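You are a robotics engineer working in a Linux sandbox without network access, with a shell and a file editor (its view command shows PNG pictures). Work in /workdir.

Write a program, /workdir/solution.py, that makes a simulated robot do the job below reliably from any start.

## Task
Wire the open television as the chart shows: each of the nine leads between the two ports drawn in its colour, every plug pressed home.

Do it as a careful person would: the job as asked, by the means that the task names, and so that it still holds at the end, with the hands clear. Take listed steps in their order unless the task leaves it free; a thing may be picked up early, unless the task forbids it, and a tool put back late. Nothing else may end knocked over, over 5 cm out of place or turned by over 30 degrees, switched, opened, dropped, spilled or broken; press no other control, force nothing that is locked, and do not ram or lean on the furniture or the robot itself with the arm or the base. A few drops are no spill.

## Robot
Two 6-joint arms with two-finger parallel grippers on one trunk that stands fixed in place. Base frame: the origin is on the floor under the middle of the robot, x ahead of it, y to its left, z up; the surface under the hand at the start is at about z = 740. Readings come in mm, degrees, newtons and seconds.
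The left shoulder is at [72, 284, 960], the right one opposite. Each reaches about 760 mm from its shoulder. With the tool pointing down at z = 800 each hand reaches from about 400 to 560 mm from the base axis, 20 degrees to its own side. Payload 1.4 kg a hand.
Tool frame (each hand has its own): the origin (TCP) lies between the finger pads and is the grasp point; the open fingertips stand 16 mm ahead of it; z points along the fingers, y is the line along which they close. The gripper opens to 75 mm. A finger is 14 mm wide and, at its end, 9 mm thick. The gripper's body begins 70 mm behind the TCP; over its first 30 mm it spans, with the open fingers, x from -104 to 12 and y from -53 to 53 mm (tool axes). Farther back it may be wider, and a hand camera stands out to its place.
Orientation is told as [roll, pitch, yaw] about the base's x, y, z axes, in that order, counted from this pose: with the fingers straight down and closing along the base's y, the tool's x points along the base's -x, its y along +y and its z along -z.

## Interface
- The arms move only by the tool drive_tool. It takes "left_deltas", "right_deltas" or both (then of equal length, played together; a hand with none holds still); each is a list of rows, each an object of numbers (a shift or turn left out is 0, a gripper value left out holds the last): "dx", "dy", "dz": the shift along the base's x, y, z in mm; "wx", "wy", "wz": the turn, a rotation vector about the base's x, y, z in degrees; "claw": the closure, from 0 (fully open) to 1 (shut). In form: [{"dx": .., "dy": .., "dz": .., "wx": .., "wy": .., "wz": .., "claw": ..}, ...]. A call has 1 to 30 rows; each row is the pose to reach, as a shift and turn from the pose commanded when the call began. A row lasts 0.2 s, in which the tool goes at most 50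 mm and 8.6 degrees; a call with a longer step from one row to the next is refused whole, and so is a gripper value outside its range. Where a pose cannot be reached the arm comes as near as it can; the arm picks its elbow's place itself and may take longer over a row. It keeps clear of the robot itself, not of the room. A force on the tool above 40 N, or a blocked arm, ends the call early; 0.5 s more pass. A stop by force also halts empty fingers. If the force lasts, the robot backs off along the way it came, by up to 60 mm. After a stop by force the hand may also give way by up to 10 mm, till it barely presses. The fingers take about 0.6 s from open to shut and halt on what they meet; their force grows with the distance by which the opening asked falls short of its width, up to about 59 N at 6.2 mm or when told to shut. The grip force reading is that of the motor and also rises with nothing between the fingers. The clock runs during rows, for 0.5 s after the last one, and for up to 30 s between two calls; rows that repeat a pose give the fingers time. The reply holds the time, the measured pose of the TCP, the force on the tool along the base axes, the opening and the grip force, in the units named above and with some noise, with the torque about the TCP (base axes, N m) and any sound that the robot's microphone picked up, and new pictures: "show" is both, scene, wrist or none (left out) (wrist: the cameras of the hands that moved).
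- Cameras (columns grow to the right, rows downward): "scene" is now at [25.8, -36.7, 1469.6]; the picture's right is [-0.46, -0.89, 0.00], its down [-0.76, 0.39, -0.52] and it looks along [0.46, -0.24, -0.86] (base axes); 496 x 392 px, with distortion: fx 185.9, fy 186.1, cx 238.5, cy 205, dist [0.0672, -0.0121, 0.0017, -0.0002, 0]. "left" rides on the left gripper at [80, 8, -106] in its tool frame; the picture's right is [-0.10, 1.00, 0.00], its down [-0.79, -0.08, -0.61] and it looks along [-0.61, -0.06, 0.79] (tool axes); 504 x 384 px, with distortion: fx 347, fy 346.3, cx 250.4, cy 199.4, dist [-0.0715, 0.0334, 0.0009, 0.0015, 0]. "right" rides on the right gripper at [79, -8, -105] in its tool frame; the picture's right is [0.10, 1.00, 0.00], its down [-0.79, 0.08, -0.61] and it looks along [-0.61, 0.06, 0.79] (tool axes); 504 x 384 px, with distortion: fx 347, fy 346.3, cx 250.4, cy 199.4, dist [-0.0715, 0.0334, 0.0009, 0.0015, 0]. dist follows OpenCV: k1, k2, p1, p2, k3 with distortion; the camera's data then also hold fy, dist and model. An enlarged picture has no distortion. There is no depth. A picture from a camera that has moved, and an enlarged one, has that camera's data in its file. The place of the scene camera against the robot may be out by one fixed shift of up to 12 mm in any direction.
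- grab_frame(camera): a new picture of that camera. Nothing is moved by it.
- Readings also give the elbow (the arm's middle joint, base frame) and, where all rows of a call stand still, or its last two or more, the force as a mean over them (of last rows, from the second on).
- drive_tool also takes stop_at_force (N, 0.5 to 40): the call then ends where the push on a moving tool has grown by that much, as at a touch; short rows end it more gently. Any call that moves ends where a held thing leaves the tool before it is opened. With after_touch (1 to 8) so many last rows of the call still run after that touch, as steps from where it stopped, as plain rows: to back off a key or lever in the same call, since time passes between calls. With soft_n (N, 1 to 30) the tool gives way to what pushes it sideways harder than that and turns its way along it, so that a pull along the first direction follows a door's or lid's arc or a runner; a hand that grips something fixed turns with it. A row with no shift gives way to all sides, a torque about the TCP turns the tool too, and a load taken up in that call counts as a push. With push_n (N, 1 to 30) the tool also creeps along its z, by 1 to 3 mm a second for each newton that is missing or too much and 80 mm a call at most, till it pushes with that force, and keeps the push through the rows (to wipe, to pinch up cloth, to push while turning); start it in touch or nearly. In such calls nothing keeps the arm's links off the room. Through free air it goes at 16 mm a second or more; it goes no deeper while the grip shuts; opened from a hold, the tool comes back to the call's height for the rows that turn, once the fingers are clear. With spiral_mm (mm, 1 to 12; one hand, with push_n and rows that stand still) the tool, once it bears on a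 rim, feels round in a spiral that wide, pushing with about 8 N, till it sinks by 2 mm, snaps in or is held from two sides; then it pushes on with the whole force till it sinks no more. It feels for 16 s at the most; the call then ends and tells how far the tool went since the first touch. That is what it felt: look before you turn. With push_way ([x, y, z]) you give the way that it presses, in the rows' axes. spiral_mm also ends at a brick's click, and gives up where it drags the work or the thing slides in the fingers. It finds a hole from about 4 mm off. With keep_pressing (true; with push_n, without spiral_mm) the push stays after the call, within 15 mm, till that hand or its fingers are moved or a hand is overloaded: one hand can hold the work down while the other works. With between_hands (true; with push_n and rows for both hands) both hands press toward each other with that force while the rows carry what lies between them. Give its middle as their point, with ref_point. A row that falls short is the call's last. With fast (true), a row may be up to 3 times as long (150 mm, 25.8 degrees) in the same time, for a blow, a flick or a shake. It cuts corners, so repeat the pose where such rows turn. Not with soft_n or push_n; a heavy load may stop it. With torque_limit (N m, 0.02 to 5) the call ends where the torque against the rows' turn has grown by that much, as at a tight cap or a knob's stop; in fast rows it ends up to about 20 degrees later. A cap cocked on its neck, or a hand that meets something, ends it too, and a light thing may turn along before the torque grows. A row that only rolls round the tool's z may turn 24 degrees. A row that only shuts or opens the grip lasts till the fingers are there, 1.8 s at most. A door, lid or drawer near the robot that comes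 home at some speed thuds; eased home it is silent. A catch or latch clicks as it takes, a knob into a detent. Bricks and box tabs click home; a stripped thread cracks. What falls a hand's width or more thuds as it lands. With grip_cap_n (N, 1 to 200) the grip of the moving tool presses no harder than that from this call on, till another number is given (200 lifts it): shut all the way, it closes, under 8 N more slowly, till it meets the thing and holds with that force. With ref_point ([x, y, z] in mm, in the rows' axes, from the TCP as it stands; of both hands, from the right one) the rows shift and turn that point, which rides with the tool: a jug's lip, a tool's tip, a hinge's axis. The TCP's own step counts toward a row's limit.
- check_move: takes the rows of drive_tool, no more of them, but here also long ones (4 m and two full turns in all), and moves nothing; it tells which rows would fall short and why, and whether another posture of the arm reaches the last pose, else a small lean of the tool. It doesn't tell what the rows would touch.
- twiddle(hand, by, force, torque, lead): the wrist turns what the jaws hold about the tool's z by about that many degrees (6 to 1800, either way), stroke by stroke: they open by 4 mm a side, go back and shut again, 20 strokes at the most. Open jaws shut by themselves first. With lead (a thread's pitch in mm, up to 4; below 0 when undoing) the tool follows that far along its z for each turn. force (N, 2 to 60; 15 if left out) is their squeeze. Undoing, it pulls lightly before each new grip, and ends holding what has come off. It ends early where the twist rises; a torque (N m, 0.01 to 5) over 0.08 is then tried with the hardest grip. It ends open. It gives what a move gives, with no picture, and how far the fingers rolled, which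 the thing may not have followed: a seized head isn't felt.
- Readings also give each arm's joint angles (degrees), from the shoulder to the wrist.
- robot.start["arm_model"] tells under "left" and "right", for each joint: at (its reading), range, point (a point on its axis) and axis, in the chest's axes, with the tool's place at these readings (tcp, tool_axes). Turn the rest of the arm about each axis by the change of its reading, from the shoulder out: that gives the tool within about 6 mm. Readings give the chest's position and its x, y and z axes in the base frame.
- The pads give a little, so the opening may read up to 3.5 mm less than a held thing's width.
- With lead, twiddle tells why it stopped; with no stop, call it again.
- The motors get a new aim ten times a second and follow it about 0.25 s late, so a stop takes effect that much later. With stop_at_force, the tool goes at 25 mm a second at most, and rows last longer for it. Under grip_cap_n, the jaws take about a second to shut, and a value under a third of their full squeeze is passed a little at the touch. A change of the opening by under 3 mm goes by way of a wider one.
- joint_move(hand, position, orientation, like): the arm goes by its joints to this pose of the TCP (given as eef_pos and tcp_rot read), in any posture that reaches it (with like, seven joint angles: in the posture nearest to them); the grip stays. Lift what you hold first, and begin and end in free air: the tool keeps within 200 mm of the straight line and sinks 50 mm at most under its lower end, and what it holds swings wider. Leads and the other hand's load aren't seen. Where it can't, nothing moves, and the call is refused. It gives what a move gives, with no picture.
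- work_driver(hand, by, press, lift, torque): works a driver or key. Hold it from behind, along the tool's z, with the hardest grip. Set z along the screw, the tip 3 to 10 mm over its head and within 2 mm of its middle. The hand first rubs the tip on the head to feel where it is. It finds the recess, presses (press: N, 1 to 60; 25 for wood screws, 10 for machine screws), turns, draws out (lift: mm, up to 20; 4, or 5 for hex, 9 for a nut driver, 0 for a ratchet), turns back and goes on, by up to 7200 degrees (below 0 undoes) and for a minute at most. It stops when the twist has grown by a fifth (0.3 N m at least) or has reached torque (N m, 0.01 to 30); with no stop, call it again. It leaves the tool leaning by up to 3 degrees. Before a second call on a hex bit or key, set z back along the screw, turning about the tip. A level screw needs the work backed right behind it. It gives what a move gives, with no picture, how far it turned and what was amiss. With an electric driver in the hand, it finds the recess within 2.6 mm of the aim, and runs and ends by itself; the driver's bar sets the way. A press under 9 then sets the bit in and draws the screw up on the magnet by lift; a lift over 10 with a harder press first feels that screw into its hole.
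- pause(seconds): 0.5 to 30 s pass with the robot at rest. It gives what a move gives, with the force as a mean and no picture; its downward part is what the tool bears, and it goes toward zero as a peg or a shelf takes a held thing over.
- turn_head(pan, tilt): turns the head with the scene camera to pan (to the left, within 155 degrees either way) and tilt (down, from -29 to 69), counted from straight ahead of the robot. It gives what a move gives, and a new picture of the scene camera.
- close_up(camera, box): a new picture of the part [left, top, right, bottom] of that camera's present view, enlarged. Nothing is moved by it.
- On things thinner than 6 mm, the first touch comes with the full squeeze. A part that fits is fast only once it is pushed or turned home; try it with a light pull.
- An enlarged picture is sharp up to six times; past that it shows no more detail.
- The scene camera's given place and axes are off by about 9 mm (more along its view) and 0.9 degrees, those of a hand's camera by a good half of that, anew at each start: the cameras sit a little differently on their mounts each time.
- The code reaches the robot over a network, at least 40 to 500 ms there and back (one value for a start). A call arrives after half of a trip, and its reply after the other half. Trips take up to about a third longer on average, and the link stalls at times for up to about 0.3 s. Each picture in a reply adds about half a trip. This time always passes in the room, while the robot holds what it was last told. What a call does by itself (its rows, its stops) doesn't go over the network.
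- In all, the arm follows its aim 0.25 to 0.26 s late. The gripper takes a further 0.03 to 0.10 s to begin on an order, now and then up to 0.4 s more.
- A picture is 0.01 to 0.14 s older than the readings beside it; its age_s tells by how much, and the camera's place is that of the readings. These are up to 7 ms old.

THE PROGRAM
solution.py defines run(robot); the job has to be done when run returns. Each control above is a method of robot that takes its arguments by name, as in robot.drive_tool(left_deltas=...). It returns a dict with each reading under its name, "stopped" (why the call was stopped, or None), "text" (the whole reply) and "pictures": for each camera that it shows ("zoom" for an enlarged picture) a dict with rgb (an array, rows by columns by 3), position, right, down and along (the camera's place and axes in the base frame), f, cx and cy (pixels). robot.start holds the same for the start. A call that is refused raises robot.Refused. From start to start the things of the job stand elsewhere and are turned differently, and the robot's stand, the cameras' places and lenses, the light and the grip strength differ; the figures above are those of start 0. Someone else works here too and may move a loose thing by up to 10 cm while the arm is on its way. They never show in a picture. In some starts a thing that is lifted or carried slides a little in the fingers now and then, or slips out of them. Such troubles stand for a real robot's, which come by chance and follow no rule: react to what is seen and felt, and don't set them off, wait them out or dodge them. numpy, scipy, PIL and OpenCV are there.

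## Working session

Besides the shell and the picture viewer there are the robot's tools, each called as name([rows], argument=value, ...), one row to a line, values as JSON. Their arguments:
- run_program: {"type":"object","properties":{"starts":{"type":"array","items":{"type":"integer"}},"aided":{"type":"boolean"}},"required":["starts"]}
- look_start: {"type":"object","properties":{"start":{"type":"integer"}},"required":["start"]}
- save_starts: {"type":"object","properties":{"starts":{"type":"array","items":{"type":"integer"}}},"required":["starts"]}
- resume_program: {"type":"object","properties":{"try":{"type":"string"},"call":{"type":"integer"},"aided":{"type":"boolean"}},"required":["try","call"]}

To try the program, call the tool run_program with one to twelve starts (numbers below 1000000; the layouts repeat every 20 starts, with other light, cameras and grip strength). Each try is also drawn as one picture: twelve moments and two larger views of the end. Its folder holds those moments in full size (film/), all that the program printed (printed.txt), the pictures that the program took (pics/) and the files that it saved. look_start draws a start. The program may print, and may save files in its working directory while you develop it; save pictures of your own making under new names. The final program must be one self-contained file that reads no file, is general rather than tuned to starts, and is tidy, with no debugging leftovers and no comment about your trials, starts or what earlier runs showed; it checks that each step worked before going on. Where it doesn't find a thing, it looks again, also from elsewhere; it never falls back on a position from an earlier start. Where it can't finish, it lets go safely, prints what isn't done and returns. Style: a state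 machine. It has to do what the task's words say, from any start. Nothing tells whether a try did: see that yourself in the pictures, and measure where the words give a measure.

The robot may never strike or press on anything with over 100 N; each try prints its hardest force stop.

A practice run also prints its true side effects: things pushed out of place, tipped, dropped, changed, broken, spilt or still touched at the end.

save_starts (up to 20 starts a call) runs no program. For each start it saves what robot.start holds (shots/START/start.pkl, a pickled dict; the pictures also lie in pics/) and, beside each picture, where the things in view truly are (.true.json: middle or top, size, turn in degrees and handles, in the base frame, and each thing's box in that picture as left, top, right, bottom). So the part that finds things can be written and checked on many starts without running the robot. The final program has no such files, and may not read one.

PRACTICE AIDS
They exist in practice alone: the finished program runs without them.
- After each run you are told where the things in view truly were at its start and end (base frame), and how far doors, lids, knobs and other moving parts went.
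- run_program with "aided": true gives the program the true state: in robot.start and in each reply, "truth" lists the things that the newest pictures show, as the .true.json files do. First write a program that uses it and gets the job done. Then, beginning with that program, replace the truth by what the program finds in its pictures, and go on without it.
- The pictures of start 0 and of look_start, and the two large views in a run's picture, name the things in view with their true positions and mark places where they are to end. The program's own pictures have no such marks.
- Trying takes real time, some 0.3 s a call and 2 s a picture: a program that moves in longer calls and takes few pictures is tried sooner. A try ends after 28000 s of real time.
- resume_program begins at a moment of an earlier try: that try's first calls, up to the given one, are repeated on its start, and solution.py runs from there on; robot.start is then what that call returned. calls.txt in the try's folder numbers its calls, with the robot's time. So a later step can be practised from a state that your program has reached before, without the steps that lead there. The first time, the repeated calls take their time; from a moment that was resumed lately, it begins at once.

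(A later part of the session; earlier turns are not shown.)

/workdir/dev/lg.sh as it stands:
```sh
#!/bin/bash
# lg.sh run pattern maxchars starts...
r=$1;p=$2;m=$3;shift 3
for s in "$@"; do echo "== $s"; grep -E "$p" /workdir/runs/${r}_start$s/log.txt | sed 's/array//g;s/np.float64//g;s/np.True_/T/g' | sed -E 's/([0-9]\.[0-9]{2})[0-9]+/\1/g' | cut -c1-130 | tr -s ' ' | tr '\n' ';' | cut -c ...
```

```bash
cd /workdir; dev/lg.sh 029 "TURN|LOST|leans|picked" 900 0 7 9 11 12 13; cat dev/p0_dbg.py dev/p1_geom.py dev/p2_tv.py
```

```text
== 0
 held 28 picked true 59 est 50 1.11 ([273.0, -166.0, 748.0], -89.0, 90);leans -20 10;TURN from 56 to 15;TURNED wanted 15 thought 21 true 32.0 0.1 10.4 6.0;TURN from 32 to 5;TURNED wanted 5 thought 9 true 23.5 0.1 10.4 5.4;TURN from 24 to -10;TURNED wanted -10 thought -6 true 17.5 0.4 10.4 5.5;

== 7
 held 28 picked true -51 est -19 0.5 ([457.0, -323.0, 749.0], -91.0, 90);leans -40 0;TURN from -48 to 15;TURNED wanted 15 thought -47 true -49.0 0.1 9.9 29.5;TURN from -49 to 35;TURNED wanted 35 thought 68 true -49.5 0.3 9.9 29.1;TURN from -50 to 5;TURNED wanted 5 thought -45 true -49.0 0.0 9.9 28.9;TURN from -49 to 25;TURNED wanted 25 thought 27 true -49.0 0.1 9.9 29.2;TURN from -49 to -10;TURNED wanted -10 thought -50 true -49.0 0.2 9.9 28.7;TURN from -49 to 12;TURNED wanted 12 thought 14 true -49.5 0.1 9.9 29.1;

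== 9
 held 28 picked true 59 est 50 1.09 ([223.0, -201.0, 748.0], -90.0, 90);leans -40 0;TURN from 54 to 15;TURNED wanted 15 thought 22 true 22.5 0.5 17.7 4.4;TURN from 23 to 35;TURNED wanted 35 thought 43 true 38.5 0.3 17.7 4.0;TURN from 38 to 5;TURNED wanted 5 thought 16 true 22.0 0.1 17.7 3.6;TURN from 22 to -10;TURNED wanted -10 thought 5 true 13.5 0.1 17.7 4.2;

== 11
 held 28 picked true -51 est -8 0.52 ([515.0, -239.0, 749.0], -98.0, 90);leans -20 25;TURN from -51 to 15;TURNED wanted 15 thought 47 true -50.5 0.3 10.3 5.6;TURN from -50 to 35;TURNED wanted 35 thought 48 true -50.0 0.1 10.3 5.8;TURN from -50 to 5;TURNED wanted 5 thought 48 true -50.0 0.0 10.3 6.2;TURN from -50 to 25;TURNED wanted 25 thought 47 true -50.0 0.1 10.3 6.5;TURN from -50 to -10;TURNED wanted -10 thought 34 true -50.0 0.0 10.3 5.8;TURN from -50 to 12;TURNED wanted 12 thought 48 true -49.5 0.1 10.3 6.0;

== 12
 held 28 picked true 57 est -20 0.36 ([268.0, -189.0, 748.0], -94.0, 90);leans -40 10;TURN from 53 to 15;TURNED wanted 15 thought 65 true 99.5 782.4 13.8 4.0;

== 13
 held 28 picked true -51 est -11 0.63 ([454.0, -308.0, 749.0], -91.0, 90);leans -30 5;TURN from -50 to 15;TURNED wanted 15 thought 59 true 58.5 0.2 17.6 3.4;TURN from 58 to 35;TURNED wanted 35 thought -12 true 53.5 0.0 17.6 4.0;TURN from 54 to 5;TURNED wanted 5 thought 3 true 14.5 0.3 17.6 3.8;TURN from 15 to 25;TURNED wanted 25 thought 28 true 14.5 0.0 17.6 3.9;TURN from 15 to -10;TURNED wanted -10 thought -4 true 11.5 0.6 17.6 4.1;

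import numpy as np
np.set_printoptions(precision=1,suppress=True,linewidth=200)
def show(T): return np.r_[T[:3,3],turn_of(T[:3,:3])].round(1)
def showd(T): return np.r_[T[:3,3],turn_of(T[:3,:3]@DOWN)].round(1)
_LOG=None
def P(*a):
    global _LOG
    if _LOG is None: _LOG=open('log.txt','w')
    print(*a,file=_LOG,flush=True)
def log(*a):
    if a[0]=='  drive':
        _,arm,n,o,r=a
        extra=[l for l in r['text'].split('\n') if not l.startswith(('left_','right_','chest','head pan','clock','left joints','right joints','Picture','picture')) and l.strip()]
        P(f"  #{getattr(arm.rig,'calls',0)} {arm.name[0]} t={r['clock']:.0f} n={n}",showd(arm.tool()),'F',arm.get('force'),'w',arm.get('grip_width'),arm.get('grip_force'),' | '.join(extra)[:330])
    else: P(*a)
def truth(r,name):
    P('   truth',[(t['centre'],t['yaw'],t.get('tilt')) for t in r.get('truth',[]) if t['name']==name])
COL=[None]
def trace(arm,txt):
    t=held_truth(arm,COL[0]);P('     T',txt,'true',t and t[2],'grip',arm.get('grip_force'))
import cv2
import numpy as np
from scipy.spatial.transform import Rotation

# ---------------------------------------------------------------- geometry
# Poses are 4 x 4 matrices; lengths are in mm and angles in degrees.

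UP = np.array([0.0, 0.0, 1.0])


def pose(p=(0, 0, 0), R=None):
    T = np.eye(4)
    T[:3, 3] = p
    if R is not None:
        T[:3, :3] = R
    return T


def turn(vector):
    """The rotation matrix of a rotation vector."""
    return Rotation.from_rotvec(np.radians(vector)).as_matrix()


def turn_of(R):
    return np.degrees(Rotation.from_matrix(R).as_rotvec())


def rx(a):
    c, s = np.cos(np.radians(a)), np.sin(np.radians(a))
    return np.array([[1, 0, 0], [0, c, -s], [0, s, c]])


def ry(a):
    c, s = np.cos(np.radians(a)), np.sin(np.radians(a))
    return np.array([[c, 0, s], [0, 1, 0], [-s, 0, c]])


def rz(a):
    c, s = np.cos(np.radians(a)), np.sin(np.radians(a))
    return np.array([[c, -s, 0], [s, c, 0], [0, 0, 1]])


def inv(T):
    return pose(-T[:3, :3].T @ T[:3, 3], T[:3, :3].T)


def apply(T, points):
    return np.asarray(points, float) @ T[:3, :3].T + T[:3, 3]


def norm(v):
    return np.linalg.norm(v, axis=-1)


def unit(v):
    v = np.asarray(v, float)
    return v / np.maximum(norm(v), 1e-9)[..., None]


def heading(v):
    return np.degrees(np.arctan2(v[1], v[0]))


def wrap(a):
    return (a + 180) % 360 - 180


def lattice(*axes):
    """All combinations of the given values, one to a row."""
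    return np.stack(np.meshgrid(*axes, indexing="ij"), -1).reshape(-1, len(axes)).astype(float)


def span(reach, step):
    return np.arange(-round(reach / step), round(reach / step) + 1) * step


def nudge(x, about):
    """The motion that shifts by x[:3] and turns by x[3:] about a point."""
    R = turn(x[3:])
    return pose(about - R @ about + x[:3], R)


class Picture:
    """A picture with its camera, whose pose is T."""

    def __init__(self, data):
        self.rgb = np.asarray(data["rgb"])
        self.size = np.array(self.rgb.shape[1::-1])
        axes = np.column_stack([data["right"], data["down"], data["along"]])
        self.T = pose(data["position"], Rotation.from_matrix(axes).as_matrix())
        self.f = np.array([data["f"], data.get("fy", data["f"])], float)
        self.c = np.array([data["cx"], data["cy"]], float)
        self.dist = np.array(data.get("dist", np.zeros(5)), float)
        self.log = np.log(cv2.GaussianBlur(self.rgb.astype(np.float32), (0, 0), 0.7) + 12)
        self.mask = np.zeros(self.rgb.shape[:2], np.uint8)

    @property
    def eye(self):
        return self.T[:3, 3]

    def project(self, points):
        q = (np.asarray(points, float) - self.eye) @ self.T[:3, :3]
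        depth = np.maximum(q[..., 2], 1e-3)
        x, y = np.clip(q[..., 0] / depth, -2, 2), np.clip(q[..., 1] / depth, -2, 2)
        if self.dist.any():
            k1, k2, p1, p2, k3 = self.dist
            r = x * x + y * y
            g = 1 + r * (k1 + r * (k2 + r * k3))
            x, y = x * g + 2 * p1 * x * y + p2 * (r + 2 * x * x), y * g + p1 * (r + 2 * y * y) + 2 * p2 * x * y
        return np.stack([x, y], -1) * self.f + self.c

    def rays(self, pixels):
        xy = (np.asarray(pixels, float).reshape(-1, 2) - self.c) / self.f
        if self.dist.any():
            xy = cv2.undistortPointsIter(xy[:, None], np.eye(3), self.dist, None, None, (3, 30, 1e-8))[:, 0]
        return unit(np.c_[xy, np.ones(len(xy))] @ self.T[:3, :3].T)

    def on_plane(self, pixels, frame, z):
        """Where the pixels' rays meet the level z of a frame, in that frame."""
        eye, rays = apply(inv(frame), self.eye), self.rays(pixels) @ frame[:3, :3]
        return eye + rays * ((z - eye[2]) / np.minimum(rays[:, 2:], -1e-3))

    def inside(self, uv, margin=0):
        return ((uv >= margin) & (uv <= self.size - 1 - margin)).all(-1)

    def hide(self, points, margin=0):
        """Marks what lies behind the convex body of these points as not to be used."""
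        hull = cv2.convexHull(np.round(self.project(points)).astype(np.int32))
        cv2.fillConvexPoly(self.mask, hull, 1)
        if margin:
            cv2.polylines(self.mask, [hull], True, 1, 2 * margin)

    def shows(self, uv, margin=0):
        return self.inside(uv, margin) & (sample(self.mask, uv) == 0)


def sample(image, uv):
    """The image's values at pixels of any array shape."""
    flat = np.asarray(uv, np.float32).reshape(-1, 2)
    count, width = len(flat), 1024
    flat = np.concatenate([flat, np.zeros((-count % width or width, 2), np.float32)]).reshape(-1, width, 2)
    out = cv2.remap(image, flat, None, cv2.INTER_LINEAR, borderMode=cv2.BORDER_REPLICATE)
    return out.reshape(-1, *image.shape[2:])[:count].reshape(uv.shape[:-1] + image.shape[2:])


class Edges:
    """Points on a model's edges: place, tangent, outward direction and the step in log colour from outside to inside."""

    def __init__(self):
        self.rows = []

    def line(self, a, b, out, step, gap, trim=0.0):
        a, b = np.array(a, float), np.array(b, float)
        length = norm(b - a) - 2 * trim
        count = max(int(round(length / gap)), 1)
        for k in range(count):
            along = trim + length * (k + 0.5) / count
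            self.rows.append(np.r_[a + unit(b - a) * along, unit(b - a), out, step])

    def rectangle(self, x0, x1, y0, y1, z, step, gap, trim):
        self.line((x0, y0, z), (x0, y1, z), (-1, 0, 0), step, gap, trim)
        self.line((x1, y0, z), (x1, y1, z), (1, 0, 0), step, gap, trim)
        self.line((x0, y0, z), (x1, y0, z), (0, -1, 0), step, gap, trim)
        self.line((x0, y1, z), (x1, y1, z), (0, 1, 0), step, gap, trim)

    def done(self):
        return np.array(self.rows)


def edge_pixels(pic, T, edges):
    """The pixels of a model's edge points and their outward normals in the picture."""
    P = apply(T, edges[:, :3])
    uv = pic.project(P)
    along = unit(pic.project(P + 0.2 * edges[:, 3:6] @ T[:3, :3].T) - uv)
    normal = along[:, ::-1] * [1, -1]
    outward = pic.project(P + 0.2 * edges[:, 6:9] @ T[:3, :3].T) - uv
    return uv, normal * np.where((normal * outward).sum(1) < 0, -1, 1)[:, None]


def contrast(change, step):
    """How strongly a change of log colour goes the expected way; with a step of zero, any way counts."""
    return np.where(step.any(-1), (change * step).sum(-1), 0.5 * norm(change))


def seek_edges(pic, uv, normal, step, reach):
    """Looks along each normal for the expected colour step. Gives the offset in pixels and the step's strength."""
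    offsets = np.arange(-reach - 2, reach + 3.0)
    side = normal[:, None, ::-1] * [1, -1]
    line = uv[:, None] + offsets[None, :, None] * normal[:, None]
    colours = sum(sample(pic.log, line + k * side) for k in (-1, 0, 1)) / 3
    slope = contrast(colours[:, :-2] - colours[:, 2:], step[:, None])
    near = 1 - 0.5 * (offsets[2:-2] / (reach + 1)) ** 2
    peak = (slope[:, 1:-1] >= slope[:, :-2]) & (slope[:, 1:-1] >= slope[:, 2:])
    best = (np.where(peak, np.sqrt(np.maximum(slope[:, 1:-1], 0)), 0) * near).argmax(1)
    rows = np.arange(len(uv))
    a, b, c = slope[rows, best], slope[rows, best + 1], slope[rows, best + 2]
    fine = np.clip(0.5 * (a - c) / np.minimum(a - 2 * b + c, -1e-6), -0.5, 0.5)
    return offsets[best + 2] + fine, np.where(peak[rows, best], b, 0)


def score_shifts(pic, T, edges, shifts, gap, cap=0.3):
    """How well a model's edges fit the picture at each shift of its pose T, probing a gap of pixels to both sides."""
    normal = edge_pixels(pic, T, edges)[1]
    uv = pic.project(apply(T, edges[:, :3]) + shifts[:, None])
    change = sample(pic.log, uv - gap * normal) - sample(pic.log, uv + gap * normal)
    return (np.clip(contrast(change, edges[:, 9:12]), -cap, cap) * pic.inside(uv)).mean(1) / cap


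def fit_edges(pic, T, edges, spread, reaches, about=None, prior=None, floor=0.06):
    """Moves a model's pose T till its edges lie on those of the picture.

    spread: how far each of the six freedoms (in the model's axes, turns about a point) may be from
    the prior. Gives the pose, the share of the edge points that fit, and each freedom's uncertainty.
    """
    about = edges[:, :3].mean(0) if about is None else np.array(about, float)
    prior = T if prior is None else prior
    spread = np.maximum(np.array(spread, float), 1e-3)
    share, doubt = 0.0, spread
    for reach in reaches:
        uv, normal = edge_pixels(pic, T, edges)
        use = pic.shows(uv, 3)
        if use.sum() < 6:
            return T, 0.0, spread
        uv, normal, part = uv[use], normal[use], edges[use]
        miss, strength = seek_edges(pic, uv, normal, part[:, 9:12], reach)
        moved = [pic.project(apply(T @ nudge(d, about), part[:, :3])) for d in 0.05 * np.eye(6)]
        J = np.stack([((m - uv) * normal).sum(1) / 0.05 for m in moved], 1)
        weight = np.clip(strength / floor - 1, 0, 1)
        away = inv(prior) @ T
        away = np.r_[apply(away, about) - about, turn_of(away[:3, :3])]
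        x, noise = np.zeros(6), max(reach / 2.5, 1.0)
        for scale in (2.0, 1.4, 1.0, 0.7, 0.5, 0.5):
            w = weight / (1 + ((miss - J @ x) / (scale * noise)) ** 2) ** 2 / noise ** 2
            H = J.T @ (J * w[:, None]) + np.diag(spread ** -2.0)
            x = np.linalg.solve(H, J.T @ (w * miss) - away / spread ** 2)
        T = T @ nudge(x, about)
        share = float((weight * (abs(miss - J @ x) < 1.5 * noise)).mean())
        doubt = np.sqrt(np.diag(np.linalg.inv(H)))
    return T, share, doubt


# ---------------------------------------------------------------- the television
# The set's frame: x away from its speakers' edge, y along that edge, z = 0 at the ports' tops.

BOARD_Z = -11.5
GREEN, AMBER, BLUE = (-0.45, 0.75, -0.3), (0.55, 0.15, -0.7), (-0.55, -0.15, 0.7)
BLACK, WHITE = (-0.33, -0.33, -0.33), (0.33, 0.33, 0.33)
BOARDS = [  # x from, x to, y from, y to, z, colour against the chassis
    (54.2, 184.2, -54, 116, BOARD_Z, GREEN),
    (54, 184.5, 155.8, 306, BOARD_Z, AMBER),
    (201, 229.5, 222.6, 279, BOARD_Z, WHITE),
    (200.5, 230.5, 56, 186, BOARD_Z, GREEN),
    (201.5, 230.3, -69, -19, BOARD_Z, BLUE),
    (92, 176.4, -94, -70, BOARD_Z, AMBER),
    (-17, 9, 62, 114, BOARD_Z, GREEN),
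    (-19.2, 19.2, -88.2, 16, -13.5, BLACK),
    (-19.2, 19.2, 153.8, 258, -13.5, BLACK),
    (-16.3, 16.3, 268.5, 324.5, -13.5, BLACK),
]
SOCKETS = np.array([  # x, y and the width of the plug that fits
    (0, 0, 11), (-4, 80, 11), (0, 170, 11), (0, 286, 14), (70, 6, 11), (70, 52, 11),
    (70, 98, 11), (70, 284, 14), (104, -36, 14), (124, 98, 18), (124, 174, 18), (152, -82, 14),
    (168, -6, 14), (168, 58, 18), (166, 284, 11), (215, -50, 14), (215, 128, 18), (215, 244, 11),
], float)
SLOT_DEPTH, SLOT_PLAY = 5.6, 2.4  # a slot's size along x; how much narrower than its plug's body it is


def board_edges():
    edges = Edges()
    for *outline, colour in BOARDS:
        edges.rectangle(*outline, colour, gap=7, trim=3)
    return edges.done()


def slot_edges(sockets, gap=2.5):
    edges = Edges()
    for x, y, width in sockets:
        a, b = SLOT_DEPTH / 2 + 0.25, (width - SLOT_PLAY) / 2 + 0.25
        edges.rectangle(x - a, x + a, y - b, y + b, 0, BLACK, gap, trim=0.8)
    return edges.done()


BOARD_EDGES = board_edges()
SET_EDGES = np.vstack([BOARD_EDGES, slot_edges(SOCKETS)])


def search_set(pic, T, reach, yaws):
    """Slides and turns the set in its own plane to where the boards' colours fit best."""
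    cell, low, high = 2.0, np.array([-25.0, -100.0]), np.array([237.0, 330.0])
    shape = tuple(((high - low) / cell).astype(int))
    model = np.zeros((*shape, 3), np.float32)
    for x0, x1, y0, y1, _, colour in BOARDS:
        (i0, j0), (i1, j1) = np.round((np.array([[x0, y0], [x1, y1]]) - low) / cell).astype(int)
        model[i0:i1, j0:j1] = colour

    def detail(image):
        return cv2.GaussianBlur(image, (0, 0), 1) - cv2.GaussianBlur(image, (0, 0), 5)

    model, pad = detail(model), int(reach / cell)
    i, j = np.meshgrid(np.arange(-pad, shape[0] + pad), np.arange(-pad, shape[1] + pad), indexing="ij")
    grid = np.dstack([low[0] + (i + 0.5) * cell, low[1] + (j + 0.5) * cell, np.full(i.shape, BOARD_Z)])
    pivot = np.append((low + high) / 2, 0)
    best = -np.inf, T
    for yaw in yaws:
        turned = T @ nudge(np.array([0, 0, 0, 0, 0, yaw], float), pivot)
        uv = pic.project(apply(turned, grid))
        seen = pic.shows(uv).astype(np.uint8)
        flat = np.clip(detail(sample(pic.log, uv)), -0.2, 0.2) * cv2.erode(seen, np.ones((5, 5), np.uint8))[..., None]
        score = cv2.matchTemplate(flat, model, cv2.TM_CCORR)
        a, b = np.unravel_index(score.argmax(), score.shape)
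        if score[a, b] > best[0]:
            best = score[a, b], turned @ pose([(a - pad) * cell, (b - pad) * cell, 0])
    return best[1]


def locate_set(pic, T, reach=30, yaws=(-6, -3, 0, 3, 6), spread=(20, 20, 15, 4, 4, 5)):
    """The set's pose from one picture and a guess T, with the share of its edges that fit and its uncertainty."""
    start = search_set(pic, T, reach, yaws) if reach else T
    about = pic.on_plane(pic.c * [1, 0.7], start, 0)[0]
    rough = fit_edges(pic, start, BOARD_EDGES, spread, (12, 8, 5), about)[0]
    return fit_edges(pic, rough, SET_EDGES, spread, (4, 3, 2), about, prior=start)


CHASSIS = (-27, 237, -100, 332, -15)  # x from, x to, y from, y to, top
TRAY_Z = -44.0
PARTS = np.array([  # what stands up from the boards
    (100, 136, 16, 48, 1), (163, 177, 197, 238, 3), (100, 136, 212, 243, 3), (109, 131, 273, 295, -3),
    (64, 76, 173, 212, 3), (65, 77, 231, 253, -2), (135, 161, -50, -30, -4),
] + [(x - 6.5, x + 6.5, y - w / 2 - 1, y + w / 2 + 1, 0) for x, y, w in SOCKETS])
FLOORS = np.array([CHASSIS] + [board[:5] for board in BOARDS])


def top_of(boxes, points, margin=0.0):
    """The height of the highest box under each point."""
    x, y = np.asarray(points)[..., 0, None], np.asarray(points)[..., 1, None]
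    over = (x > boxes[:, 0] - margin) & (x < boxes[:, 1] + margin) & (y > boxes[:, 2] - margin) & (y < boxes[:, 3] + margin)
    return np.where(over, boxes[:, 4], TRAY_Z).max(-1)


def mouth(socket):
    return SOCKETS[socket] * [1, 1, 0]
```

View /workdir/start0/pics/000_scene.png

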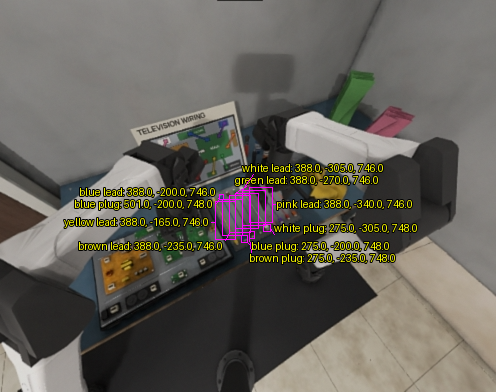

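```bash
cd /workdir; cat dev/p3_plug.py dev/p4_hand.py dev/p5_arm.py
```

```text
# ---------------------------------------------------------------- plugs
# A plug's frame: the origin at the tip of its tongue, z the way it goes in, y along its width.

TONGUE, PLUG_LENGTH, PLUG_THICKNESS = 7.5, 24.2, 9.0
COLOURS = {
    "yellow": (225, 195, 45), "blue": (45, 75, 175), "brown": (100, 55, 40),
    "green": (35, 135, 55), "white": (200, 200, 198), "pink": (215, 95, 150),
    "purple": (115, 50, 170), "red": (190, 35, 35), "orange": (220, 105, 30),
}


def chroma(log):
    return log - np.mean(log, axis=-1, keepdims=True)


def hue_of(colour):
    """The direction in log colour in which a lead stands out."""
    return np.array(WHITE) if colour == "white" else unit(chroma(np.log(np.array(COLOURS[colour]) + 12.0)))


def slab(x, y, z, bevel=0.0):
    """The corners of a level rectangle about the z axis, with its corners cut off."""
    return np.vstack([lattice([-x, x], [bevel - y, y - bevel], [z]), lattice([bevel - x, x - bevel], [-y, y], [z])])


def plug_parts(width):
    """The corners of a plug's body, collar and tongue."""
    x, y = PLUG_THICKNESS / 2, width / 2
    body = np.vstack([slab(x - 0.8, y - 0.8, -7.5), slab(x, y, -8.3, 0.8), slab(x, y, -23.4, 0.8), slab(x - 0.8, y - 0.8, -24.2)])
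    collar = np.vstack([slab(x + 0.35, y + 0.35, -21.8, 0.3), slab(x + 0.35, y + 0.35, -23.6, 0.3)])
    tongue = np.vstack([slab(2.32, y - 1.28, -7.5), slab(2.32, y - 1.28, -1.35), slab(1.47, y - 2.13, 0)])
    return body, collar, tongue


def plug_edges(pic, T, colour, width, gap=1.0):
    """The outline of a plug as the picture's camera sees it at the pose T."""
    eye = apply(inv(T), pic.eye)
    parts = plug_parts(width)
    pixels = [pic.project(apply(T, part)).astype(np.float32) for part in parts]
    rings = [cv2.convexHull(uv, returnPoints=False)[:, 0] for uv in pixels]
    from_behind = eye[2] < -TONGUE
    covers = ([1] if from_behind else [1, 2], [0], [0] if from_behind else [])
    hue, rows = hue_of(colour), []
    for k, (part, ring) in enumerate(zip(parts, rings)):
        for a, b in zip(part[ring], part[np.roll(ring, -1)]):
            count = int(norm(b - a) / gap - 0.2)
            out = unit(np.cross(b - a, a - eye))
            out = out * np.sign(out @ (a - part.mean(0)))
            for point in a + np.outer(np.arange(count) + 0.5, b - a) / max(count, 1):
                uv = pic.project(apply(T, point))
                within = [cv2.pointPolygonTest(pixels[j][rings[j]], tuple(uv), False) > 0 for j in range(3)]
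                if any(within[j] for j in covers[k]) or (point[2] < -21 and abs(point[1]) < 2.5):
                    continue
                step = hue if k < 2 else -hue * within[0]
                if colour == "white" and (k == 2 or within[2]):
                    step = np.zeros(3)
                rows.append(np.r_[point, unit(b - a), out, step])
    return np.array(rows)


def fit_plug(pic, guesses, shifts, colour, width, spread):
    """Tries each pose at each shift and refines the best ones. Gives the pose, how well it fits (0 to 1) and its doubt."""
    scale = pic.f[0] / norm(guesses[0][:3, 3] - pic.eye)
    ranked = []
    for T in guesses:
        edges = plug_edges(pic, T, colour, width, 1.5)
        edges = edges[pic.shows(pic.project(apply(T, edges[:, :3]))) | (edges[:, 2] > -TONGUE)]
        score = score_shifts(pic, T, edges, shifts, max(0.8 * scale, 1.2))
        ranked.append((score.max(), pose(shifts[score.argmax()]) @ T))
    ranked.sort(key=lambda item: -item[0])
    best = None
    for _, start in ranked[:3]:
        T = start
        for reach in (1.2, 0.7, 0.35):
            edges = plug_edges(pic, T, colour, width)
            T, share, doubt = fit_edges(pic, T, edges, spread, [max(round(reach * scale), 2)] * 2, (0, 0, -12), start, 0.04)
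        if best is None or share > best[1]:
            best = T, share, doubt
    return best


# ---------------------------------------------------------------- a plug between the fingers
# The pads leave it three freedoms: where its pivot lies between them (two), and its angle about their common axis.

PIVOT = 17.5  # from a plug's tip to where it is gripped


def held_pose(pivot, angle):
    """A plug's pose in the tool frame. At an angle of 0 it points along the fingers; above 0, toward the camera's side."""
    return pose(pivot, ry(angle)) @ pose([0, 0, PIVOT])


def pivot_of(held):
    return apply(held, [0, 0, -PIVOT])


def angle_of(held):
    return np.degrees(np.arctan2(held[0, 2], held[2, 2]))


def held_clues(pic, tool, pivot, across, levels, colour, width):
    """How much each level across the camera's view looks like a held plug's tip, its body's front edge, and its back."""
    ys = span(width / 2 - 2.2, 0.25)
    uv = pic.project(apply(tool, pivot + levels[:, None, None] * across + ys[:, None] * [0, 1, 0]))
    patch = cv2.blur(sample(pic.log, uv), (3, 1))

    def beside(image, near, far):
        sums = np.cumsum(np.pad(image, [(far + 1, far)] + [(0, 0)] * (image.ndim - 1), "edge"), 0)
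        count, size = len(image), far - near + 1
        return (sums[size:count + size] - sums[:count]) / size, (sums[-count:] - sums[-count - size:-size]) / size

    back, front = beside(patch, 1, 4)
    step = norm(back - front)
    edge = step / (step + 0.25)
    tint = chroma(patch)
    plain = np.clip(2 - norm(tint) / 0.17, -1, 1) * np.clip((patch.mean(-1) - 3.4) / 0.4, 0.3, 1)
    body = plain if colour == "white" else np.clip(np.minimum(tint @ hue_of(colour) / 0.12 - 1.5, (unit(tint) @ hue_of(colour) - 0.8) / 0.1), -1, 1)
    (plain_back, plain_front), (body_back, body_front) = beside(plain, 1, 12), beside(body, 1, 12)
    tip = edge + (plain_back - plain_front) / 4 + np.minimum(plain_back, 0) / 2
    shoulder = edge + (body_back - body_front) / 4 + (np.minimum(body_back, 0) + np.minimum(plain_front, 0)) / 2
    rear = edge + (body_front - body_back) / 4 + np.minimum(body_front, 0) / 2
    return np.array([tip.mean(1), shoulder.mean(1), rear[:, abs(ys) > min(2.5, width / 2 - 3.2)].mean(1)])


def measure_held(views, held, angles, slide, colour, width):
    """A held plug's pose from views (a picture and the tool's pose each), and how clear it is (0 to 1).

    The pivot's distance from the camera doesn't show, and stays as it is in the guess.
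    """
    pivot = pivot_of(held)
    eye = apply(inv(views[0][1]), views[0][0].eye) * [1, 0, 1]
    ray, distance = unit(pivot - eye), norm(pivot - eye)
    across = np.array([ray[2], 0, -ray[0]])
    levels = span(26, 0.1)
    clues = np.mean([held_clues(pic, tool, pivot, across, levels, colour, width) for pic, tool in views], 0)
    body, collar, tongue = plug_parts(width)
    shifts, best = span(3 * slide, 0.05), (-np.inf, held, 0)
    for angle in angles:
        rays = [apply(held_pose(pivot, angle), part) - eye for part in (tongue, np.vstack([body, collar]))]
        tip, solid = [distance * (r @ across) / (r @ ray) for r in rays]
        score = sum(np.interp(level + shifts, levels, clue) for level, clue in zip((tip.max(), solid.max(), solid.min()), clues)) / 3
        likely = score - 0.03 * (shifts / slide) ** 2
        if likely.max() > best[0]:
            best = likely.max(), held_pose(pivot + shifts[likely.argmax()] * across, angle), score[likely.argmax()]
    return best[1:]


# ---------------------------------------------------------------- the hand and the arm's reach

DOWN = np.diag([-1.0, 1.0, -1.0])  # the tool's axes with the fingers straight down
SIDES = {"left": 1, "right": -1}
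OPENING = 75.0
FINGERTIP = 16.0
FINGER = np.array([  # the corners of a finger as it shows, in the tool frame, y counted from its inner face
    (6.75, 0, 13.2), (6.75, 2.25, 13.2), (7.2, 6.7, -13.7), (7.9, 21.4, -50.6), (-7.3, 0, 13.2), (-44.3, 0, -38.1),
    (-7.3, 2.25, 13.2), (6.4, 23, -60), (6.4, 0, -60), (-60, 0, -60), (-60, 10, -60), (7.2, 0, -13.7),
])
PALM = lattice([-104, 14], [-62, 62], [-100, -60])
HAND_BALLS = np.array([(0, 0, 8, 8), (81, 8, -117, 24), (-3, 48, -42, 20), (-3, -48, -42, 20), (-71, 0, -54, 62)], float)
PLATE_MIDDLE, PLATE_HALF = np.array([50, 0, 830]), np.array([110, 432, 20])
JOINT_LOW = np.array([-148, -88, 13.8, -88, 2, -118.0])
JOINT_HIGH = np.array([173, 118, 175, 88, 178, 118.0])


def finger(side, opening):
    return (FINGER + [0, opening / 2, 0]) * [1, side, 1]


def finger_edges(opening):
    edges = Edges()
    for side in (-1, 1):
        tip, outer, knee, shoulder, back, rear = finger(side, opening)[:6]
        edges.line(outer, knee, (0, side, 0), BLACK, 3, 1.5)
        edges.line(knee, knee + 0.75 * (shoulder - knee), (0, side, 0), BLACK, 4, 3)
        edges.line(tip, outer, (1, 0, 1), BLACK, 0.55)
        edges.line(back, back + 0.6 * (rear - back), (0, -side, 0), BLACK, 5, 2)
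    return edges.done()


def find_mount(pic, tool, opening):
    """The hand camera's pose in the tool frame, from where the open fingers show in its picture."""
    edges = finger_edges(opening)
    shifts = lattice(span(16, 1), span(10, 1), span(17, 1))
    best = shifts[score_shifts(pic, tool, edges, shifts @ tool[:3, :3].T, 1.5).argmax()]
    T, share, _ = fit_edges(pic, tool @ pose(best), edges, (4, 4, 4, 0.4, 0.4, 0.4), (3, 2, 2))
    return inv(T) @ pic.T, share


def joints_for(hand, T):
    """The six joint angles that give the tool this pose in the base frame, or None."""
    s, R = SIDES[hand], T[:3, :3]
    wrist = T[:3, 3] - 166.3 * R[:, 2] - 44 * R[:, 0] - [60, 300 * s, 960]
    yaw = heading(wrist)
    z = rz(-yaw) @ R[:, 2]
    pitch, lean = np.degrees(np.arctan2(-z[0], -z[2])), np.degrees(np.arcsin(np.clip(z[1], -1, 1)))
    roll = heading((rx(-lean) @ ry(-pitch) @ rz(-yaw) @ R @ DOWN)[:, 0])
    joint = rz(-yaw) @ wrist + ry(pitch) @ [0, 0, 74] - [20, 0, 0]
    upper, fore = 264, np.hypot(245, 60)
    cosine = (joint @ joint - upper ** 2 - fore ** 2) / (2 * upper * fore)
    if abs(cosine) > 1:
        return None
    bend = np.arccos(cosine)
    shoulder = np.degrees(np.arctan2(joint[0], joint[2]) - np.arctan2(fore * np.sin(bend), upper + fore * cosine))
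    elbow = np.degrees(bend + np.arctan2(60, 245))
    return np.array([-s * yaw, shoulder, elbow, pitch - shoulder - elbow + 180, 90 + s * lean, s * roll])


def joint_margin(hand, T):
    """How many degrees the joint nearest to its end has left at this pose."""
    q = joints_for(hand, T)
    return -90.0 if q is None else float(np.minimum(q - JOINT_LOW, JOINT_HIGH - q).min())


def pose_at(hand, q):
    """The tool's pose in the base frame at these joint angles."""
    s = SIDES[hand]
    yaw, pitch = rz(-s * q[0]), ry(q[1] + q[2] + q[3] - 180)
    R = yaw @ pitch @ rx(s * (q[4] - 90)) @ rz(s * q[5]) @ DOWN
    wrist = [20, 0, 0] + ry(q[1]) @ ([0, 0, 264] + ry(q[2]) @ [-60, 0, 245]) - pitch @ [0, 0, 74]
    return pose(yaw @ wrist + [60, 300 * s, 960] + 166.3 * R[:, 2] + 44 * R[:, 0], R)


def clearance(hand, T):
    """How far the hand keeps from the robot's own base plate and from the foot of its arm."""
    centres = apply(T, HAND_BALLS[:, :3] * [1, SIDES[hand], 1])
    plate = norm(np.maximum(abs(centres - PLATE_MIDDLE) - PLATE_HALF, 0))
    foot = np.hypot(np.maximum(norm(abs(centres[:, :2] - [60, 0]) - [0, 300]) - 58, 0), np.maximum(centres[:, 2] - 1000, 0))
    return float((np.minimum(plate, foot) - HAND_BALLS[:, 3]).min())


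# ---------------------------------------------------------------- moving and looking

DEAD_BAND = np.array([0.25, -0.45, 0.45, -0.35, 0.32, 0.32])  # how far friction holds each joint off its aim
SHAKE = np.array([2.6, -2.3, 2.0, -1.7, 1.4, -1.1, 0.8, -0.5, 0.2, 0])


class Rig:
    """The robot, its latest readings, and the pose of its base in the set's frame."""

    def __init__(self, robot):
        self.robot, self.reply, self.base = robot, robot.start, np.eye(4)
        self.arms = {name: Arm(self, name) for name in SIDES}

    def call(self, control, **arguments):
        reply = getattr(self.robot, control)(**arguments)
        if "clock" in reply:
            self.reply = reply
        return reply

    def picture(self, camera, box=None):
        """A new picture, enlarged if a box is given, with its camera as the robot reads it."""
        if box is None:
            return Picture(self.call("grab_frame", camera=camera)["pictures"][camera])
        return Picture(self.call("close_up", camera=camera, box=[int(round(v)) for v in box])["pictures"]["zoom"])


def box_round(pic, points, most=6.0):
    """The part of a picture, in its proportions, that holds these points."""
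    uv = pic.project(points)
    low, high = uv.min(0), uv.max(0)
    half = pic.size / 2 * np.clip(((high - low) / pic.size).max(), 1 / most, 1)
    centre = np.clip((low + high) / 2, half, pic.size - half)
    return np.r_[centre - half, centre + half]


class Arm:
    """One arm. Its poses are in the set's frame: the readings, corrected by what its camera saw last."""

    def __init__(self, rig, name):
        self.rig, self.name = rig, name
        self.shift, self.tilt = np.zeros(3), np.eye(3)
        self.aim = self.read()
        self.camera = Picture(rig.reply["pictures"][name])
        self.told_mount = inv(self.read()) @ self.camera.T
        self.mount, self.mount_share = find_mount(self.camera, self.read(), self.get("grip_width"))

    def get(self, reading):
        return np.array(self.rig.reply[f"{self.name}_{reading}"], float)

    def read(self):
        return pose(self.get("eef_pos"), Rotation.from_euler("xyz", self.get("tcp_rot"), degrees=True).as_matrix() @ DOWN)

    def corrected(self, read):
        return self.rig.base @ pose(read[:3, 3] + self.shift, self.tilt @ read[:3, :3])

    def as_read(self, T):
        T = inv(self.rig.base) @ T
        return pose(T[:3, 3] - self.shift, self.tilt.T @ T[:3, :3])

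    def tool(self):
        return self.corrected(self.read())

    def look(self, points=None):
        """A picture of the hand's camera, enlarged round the points if any are given, with the hand masked."""
        self.camera.T = self.tool() @ self.mount
        pic = self.rig.picture(self.name, None if points is None else box_round(self.camera, points))
        tool = self.corrected(pic.T @ inv(self.told_mount))
        pic.T = tool @ self.mount
        for side in (-1, 1):
            pic.hide(apply(tool, finger(side, self.get("grip_width"))), int(pic.f[0] / 170))
        pic.hide(apply(tool, PALM))
        return pic

    def correct(self, motion):
        """Takes it that the tool's true pose is this motion of the one believed so far."""
        true, read = inv(self.rig.base) @ motion @ self.tool(), self.read()
        self.shift, self.tilt = true[:3, 3] - read[:3, 3], true[:3, :3] @ read[:3, :3].T

    def sight_set(self, held=None, near=False):
        """Corrects the readings by a picture of the set; `near` if they were so corrected close by. Tells whether it fitted."""
        pic = self.look()
        if held is not None:
            pic.hide(apply(self.tool() @ held, plug_parts(18)[0]), 2)
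        for reach in (0, 20, 70) if near else (20, 70):
            T, share, doubt = locate_set(pic, np.eye(4), reach)
            log("sight", reach, show(inv(self.tool()) @ inv(T) @ self.tool()), round(share, 2), doubt)
            if share > 0.6:
                self.correct(inv(T))
                return True
        return False

    def joints(self, T):
        return joints_for(self.name, self.as_read(T))

    def room(self, T):
        """How well the arm reaches a pose: below zero it is too near a joint's end or the robot's own body."""
        T = self.as_read(T)
        return min(joint_margin(self.name, T) - 4, (clearance(self.name, T) - 10) / 2)

    def eased(self, T):
        """The pose, leant away from the arm's foot or toward it as little as it takes to be within reach."""
        out = unit((T[:3, 3] - apply(self.rig.base, [60, 300 * SIDES[self.name], 0])) * [1, 1, 0])
        leant = [pose(T[:3, 3], turn(a * np.cross(out, UP)) @ T[:3, :3]) for a in sorted(range(-30, 61, 5), key=abs)]
        return max(leant, key=lambda T: min(self.room(T), 3))

    def follow(self, track, opening=None, **options):
        """Commands one row for each pose, given as the arm reads it. Gives the text of the replies."""
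        text = ""
        for first in range(0, len(track), 30):
            batch = track[first:first + 30]
            steps = [np.r_[T[:3, 3] - self.aim[:3, 3], turn_of(T[:3, :3] @ self.aim[:3, :3].T)] for T in batch]
            rows = [dict(zip(("dx", "dy", "dz", "wx", "wy", "wz"), map(float, step))) for step in steps]
            if opening is not None:
                rows[0]["claw"] = 1 - opening / OPENING
            reply = self.rig.call("drive_tool", **{f"{self.name}_deltas": rows}, **options)
            self.aim, text = batch[-1], text + reply["text"]
            log("  drive", self, len(rows), options, reply)
            if reply["stopped"] or "out of reach" in reply["text"]:
                self.aim = self.read()
                break
        return text

    def track(self, goals, pace):
        """The way through the poses with all joints turning evenly, in steps of so many mm at most."""
        track, last = [], self.aim
        for goal in map(self.as_read, goals):
            a, b = joints_for(self.name, last), joints_for(self.name, goal)

            def between(k):
                if a is None or b is None:
                    spin = turn_of(goal[:3, :3] @ last[:3, :3].T)
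                    return pose((1 - k) * last[:3, 3] + k * goal[:3, 3], turn(k * spin) @ last[:3, :3])
                return pose_at(self.name, (1 - k) * a + k * b)

            steps = [inv(between(k)) @ between(k + 0.1) for k in np.arange(10) / 10]
            count = int(10 * max(max(norm(T[:3, 3]) / pace, norm(turn_of(T[:3, :3])) / 7.5) for T in steps)) + 1
            track += [between(k / count) for k in range(1, count + 1)]
            last = goal
        return track

    def move(self, *goals, pace=40.0, **options):
        return self.follow(self.track(goals, pace), **options)

    def shaken(self, read, strength):
        q = joints_for(self.name, read)
        return read if q is None else pose_at(self.name, q + strength * DEAD_BAND)

    def settle(self, goal, tolerance=1.0, tries=3, pace=20.0, **options):
        """Goes to a pose in free air and works the joints' friction off by a dying shake. Gives the miss."""
        for _ in range(tries):
            track = self.track([goal], pace)
            self.follow(track + [self.shaken(track[-1], s) for s in SHAKE], **options)
            miss = self.read()[:3, 3] - self.aim[:3, 3]
            self.aim = pose(miss * (1 if norm(miss) > 2.5 else 0.5)) @ self.aim
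            spin = turn_of(self.read()[:3, :3] @ self.aim[:3, :3].T)
            self.aim[:3, :3] = turn(spin * (1 if norm(spin) > 1 else 0.5)) @ self.aim[:3, :3]
            if norm(miss) < tolerance:
                break
        return norm(miss)

    def shove(self, shift, spin=(0, 0, 0), about=(0, 0, 0)):
        """Moves the commanded pose on, turning about a point of the tool. What the hand presses with stays."""
        aim = self.corrected(self.aim)
        return self.move(nudge(np.r_[shift, spin], apply(aim, about)) @ aim, pace=3)

    def grip(self, opening, force=None):
        self.follow([self.aim], opening, **({} if force is None else {"grip_cap_n": force}))
        return self.get("grip_width")
```

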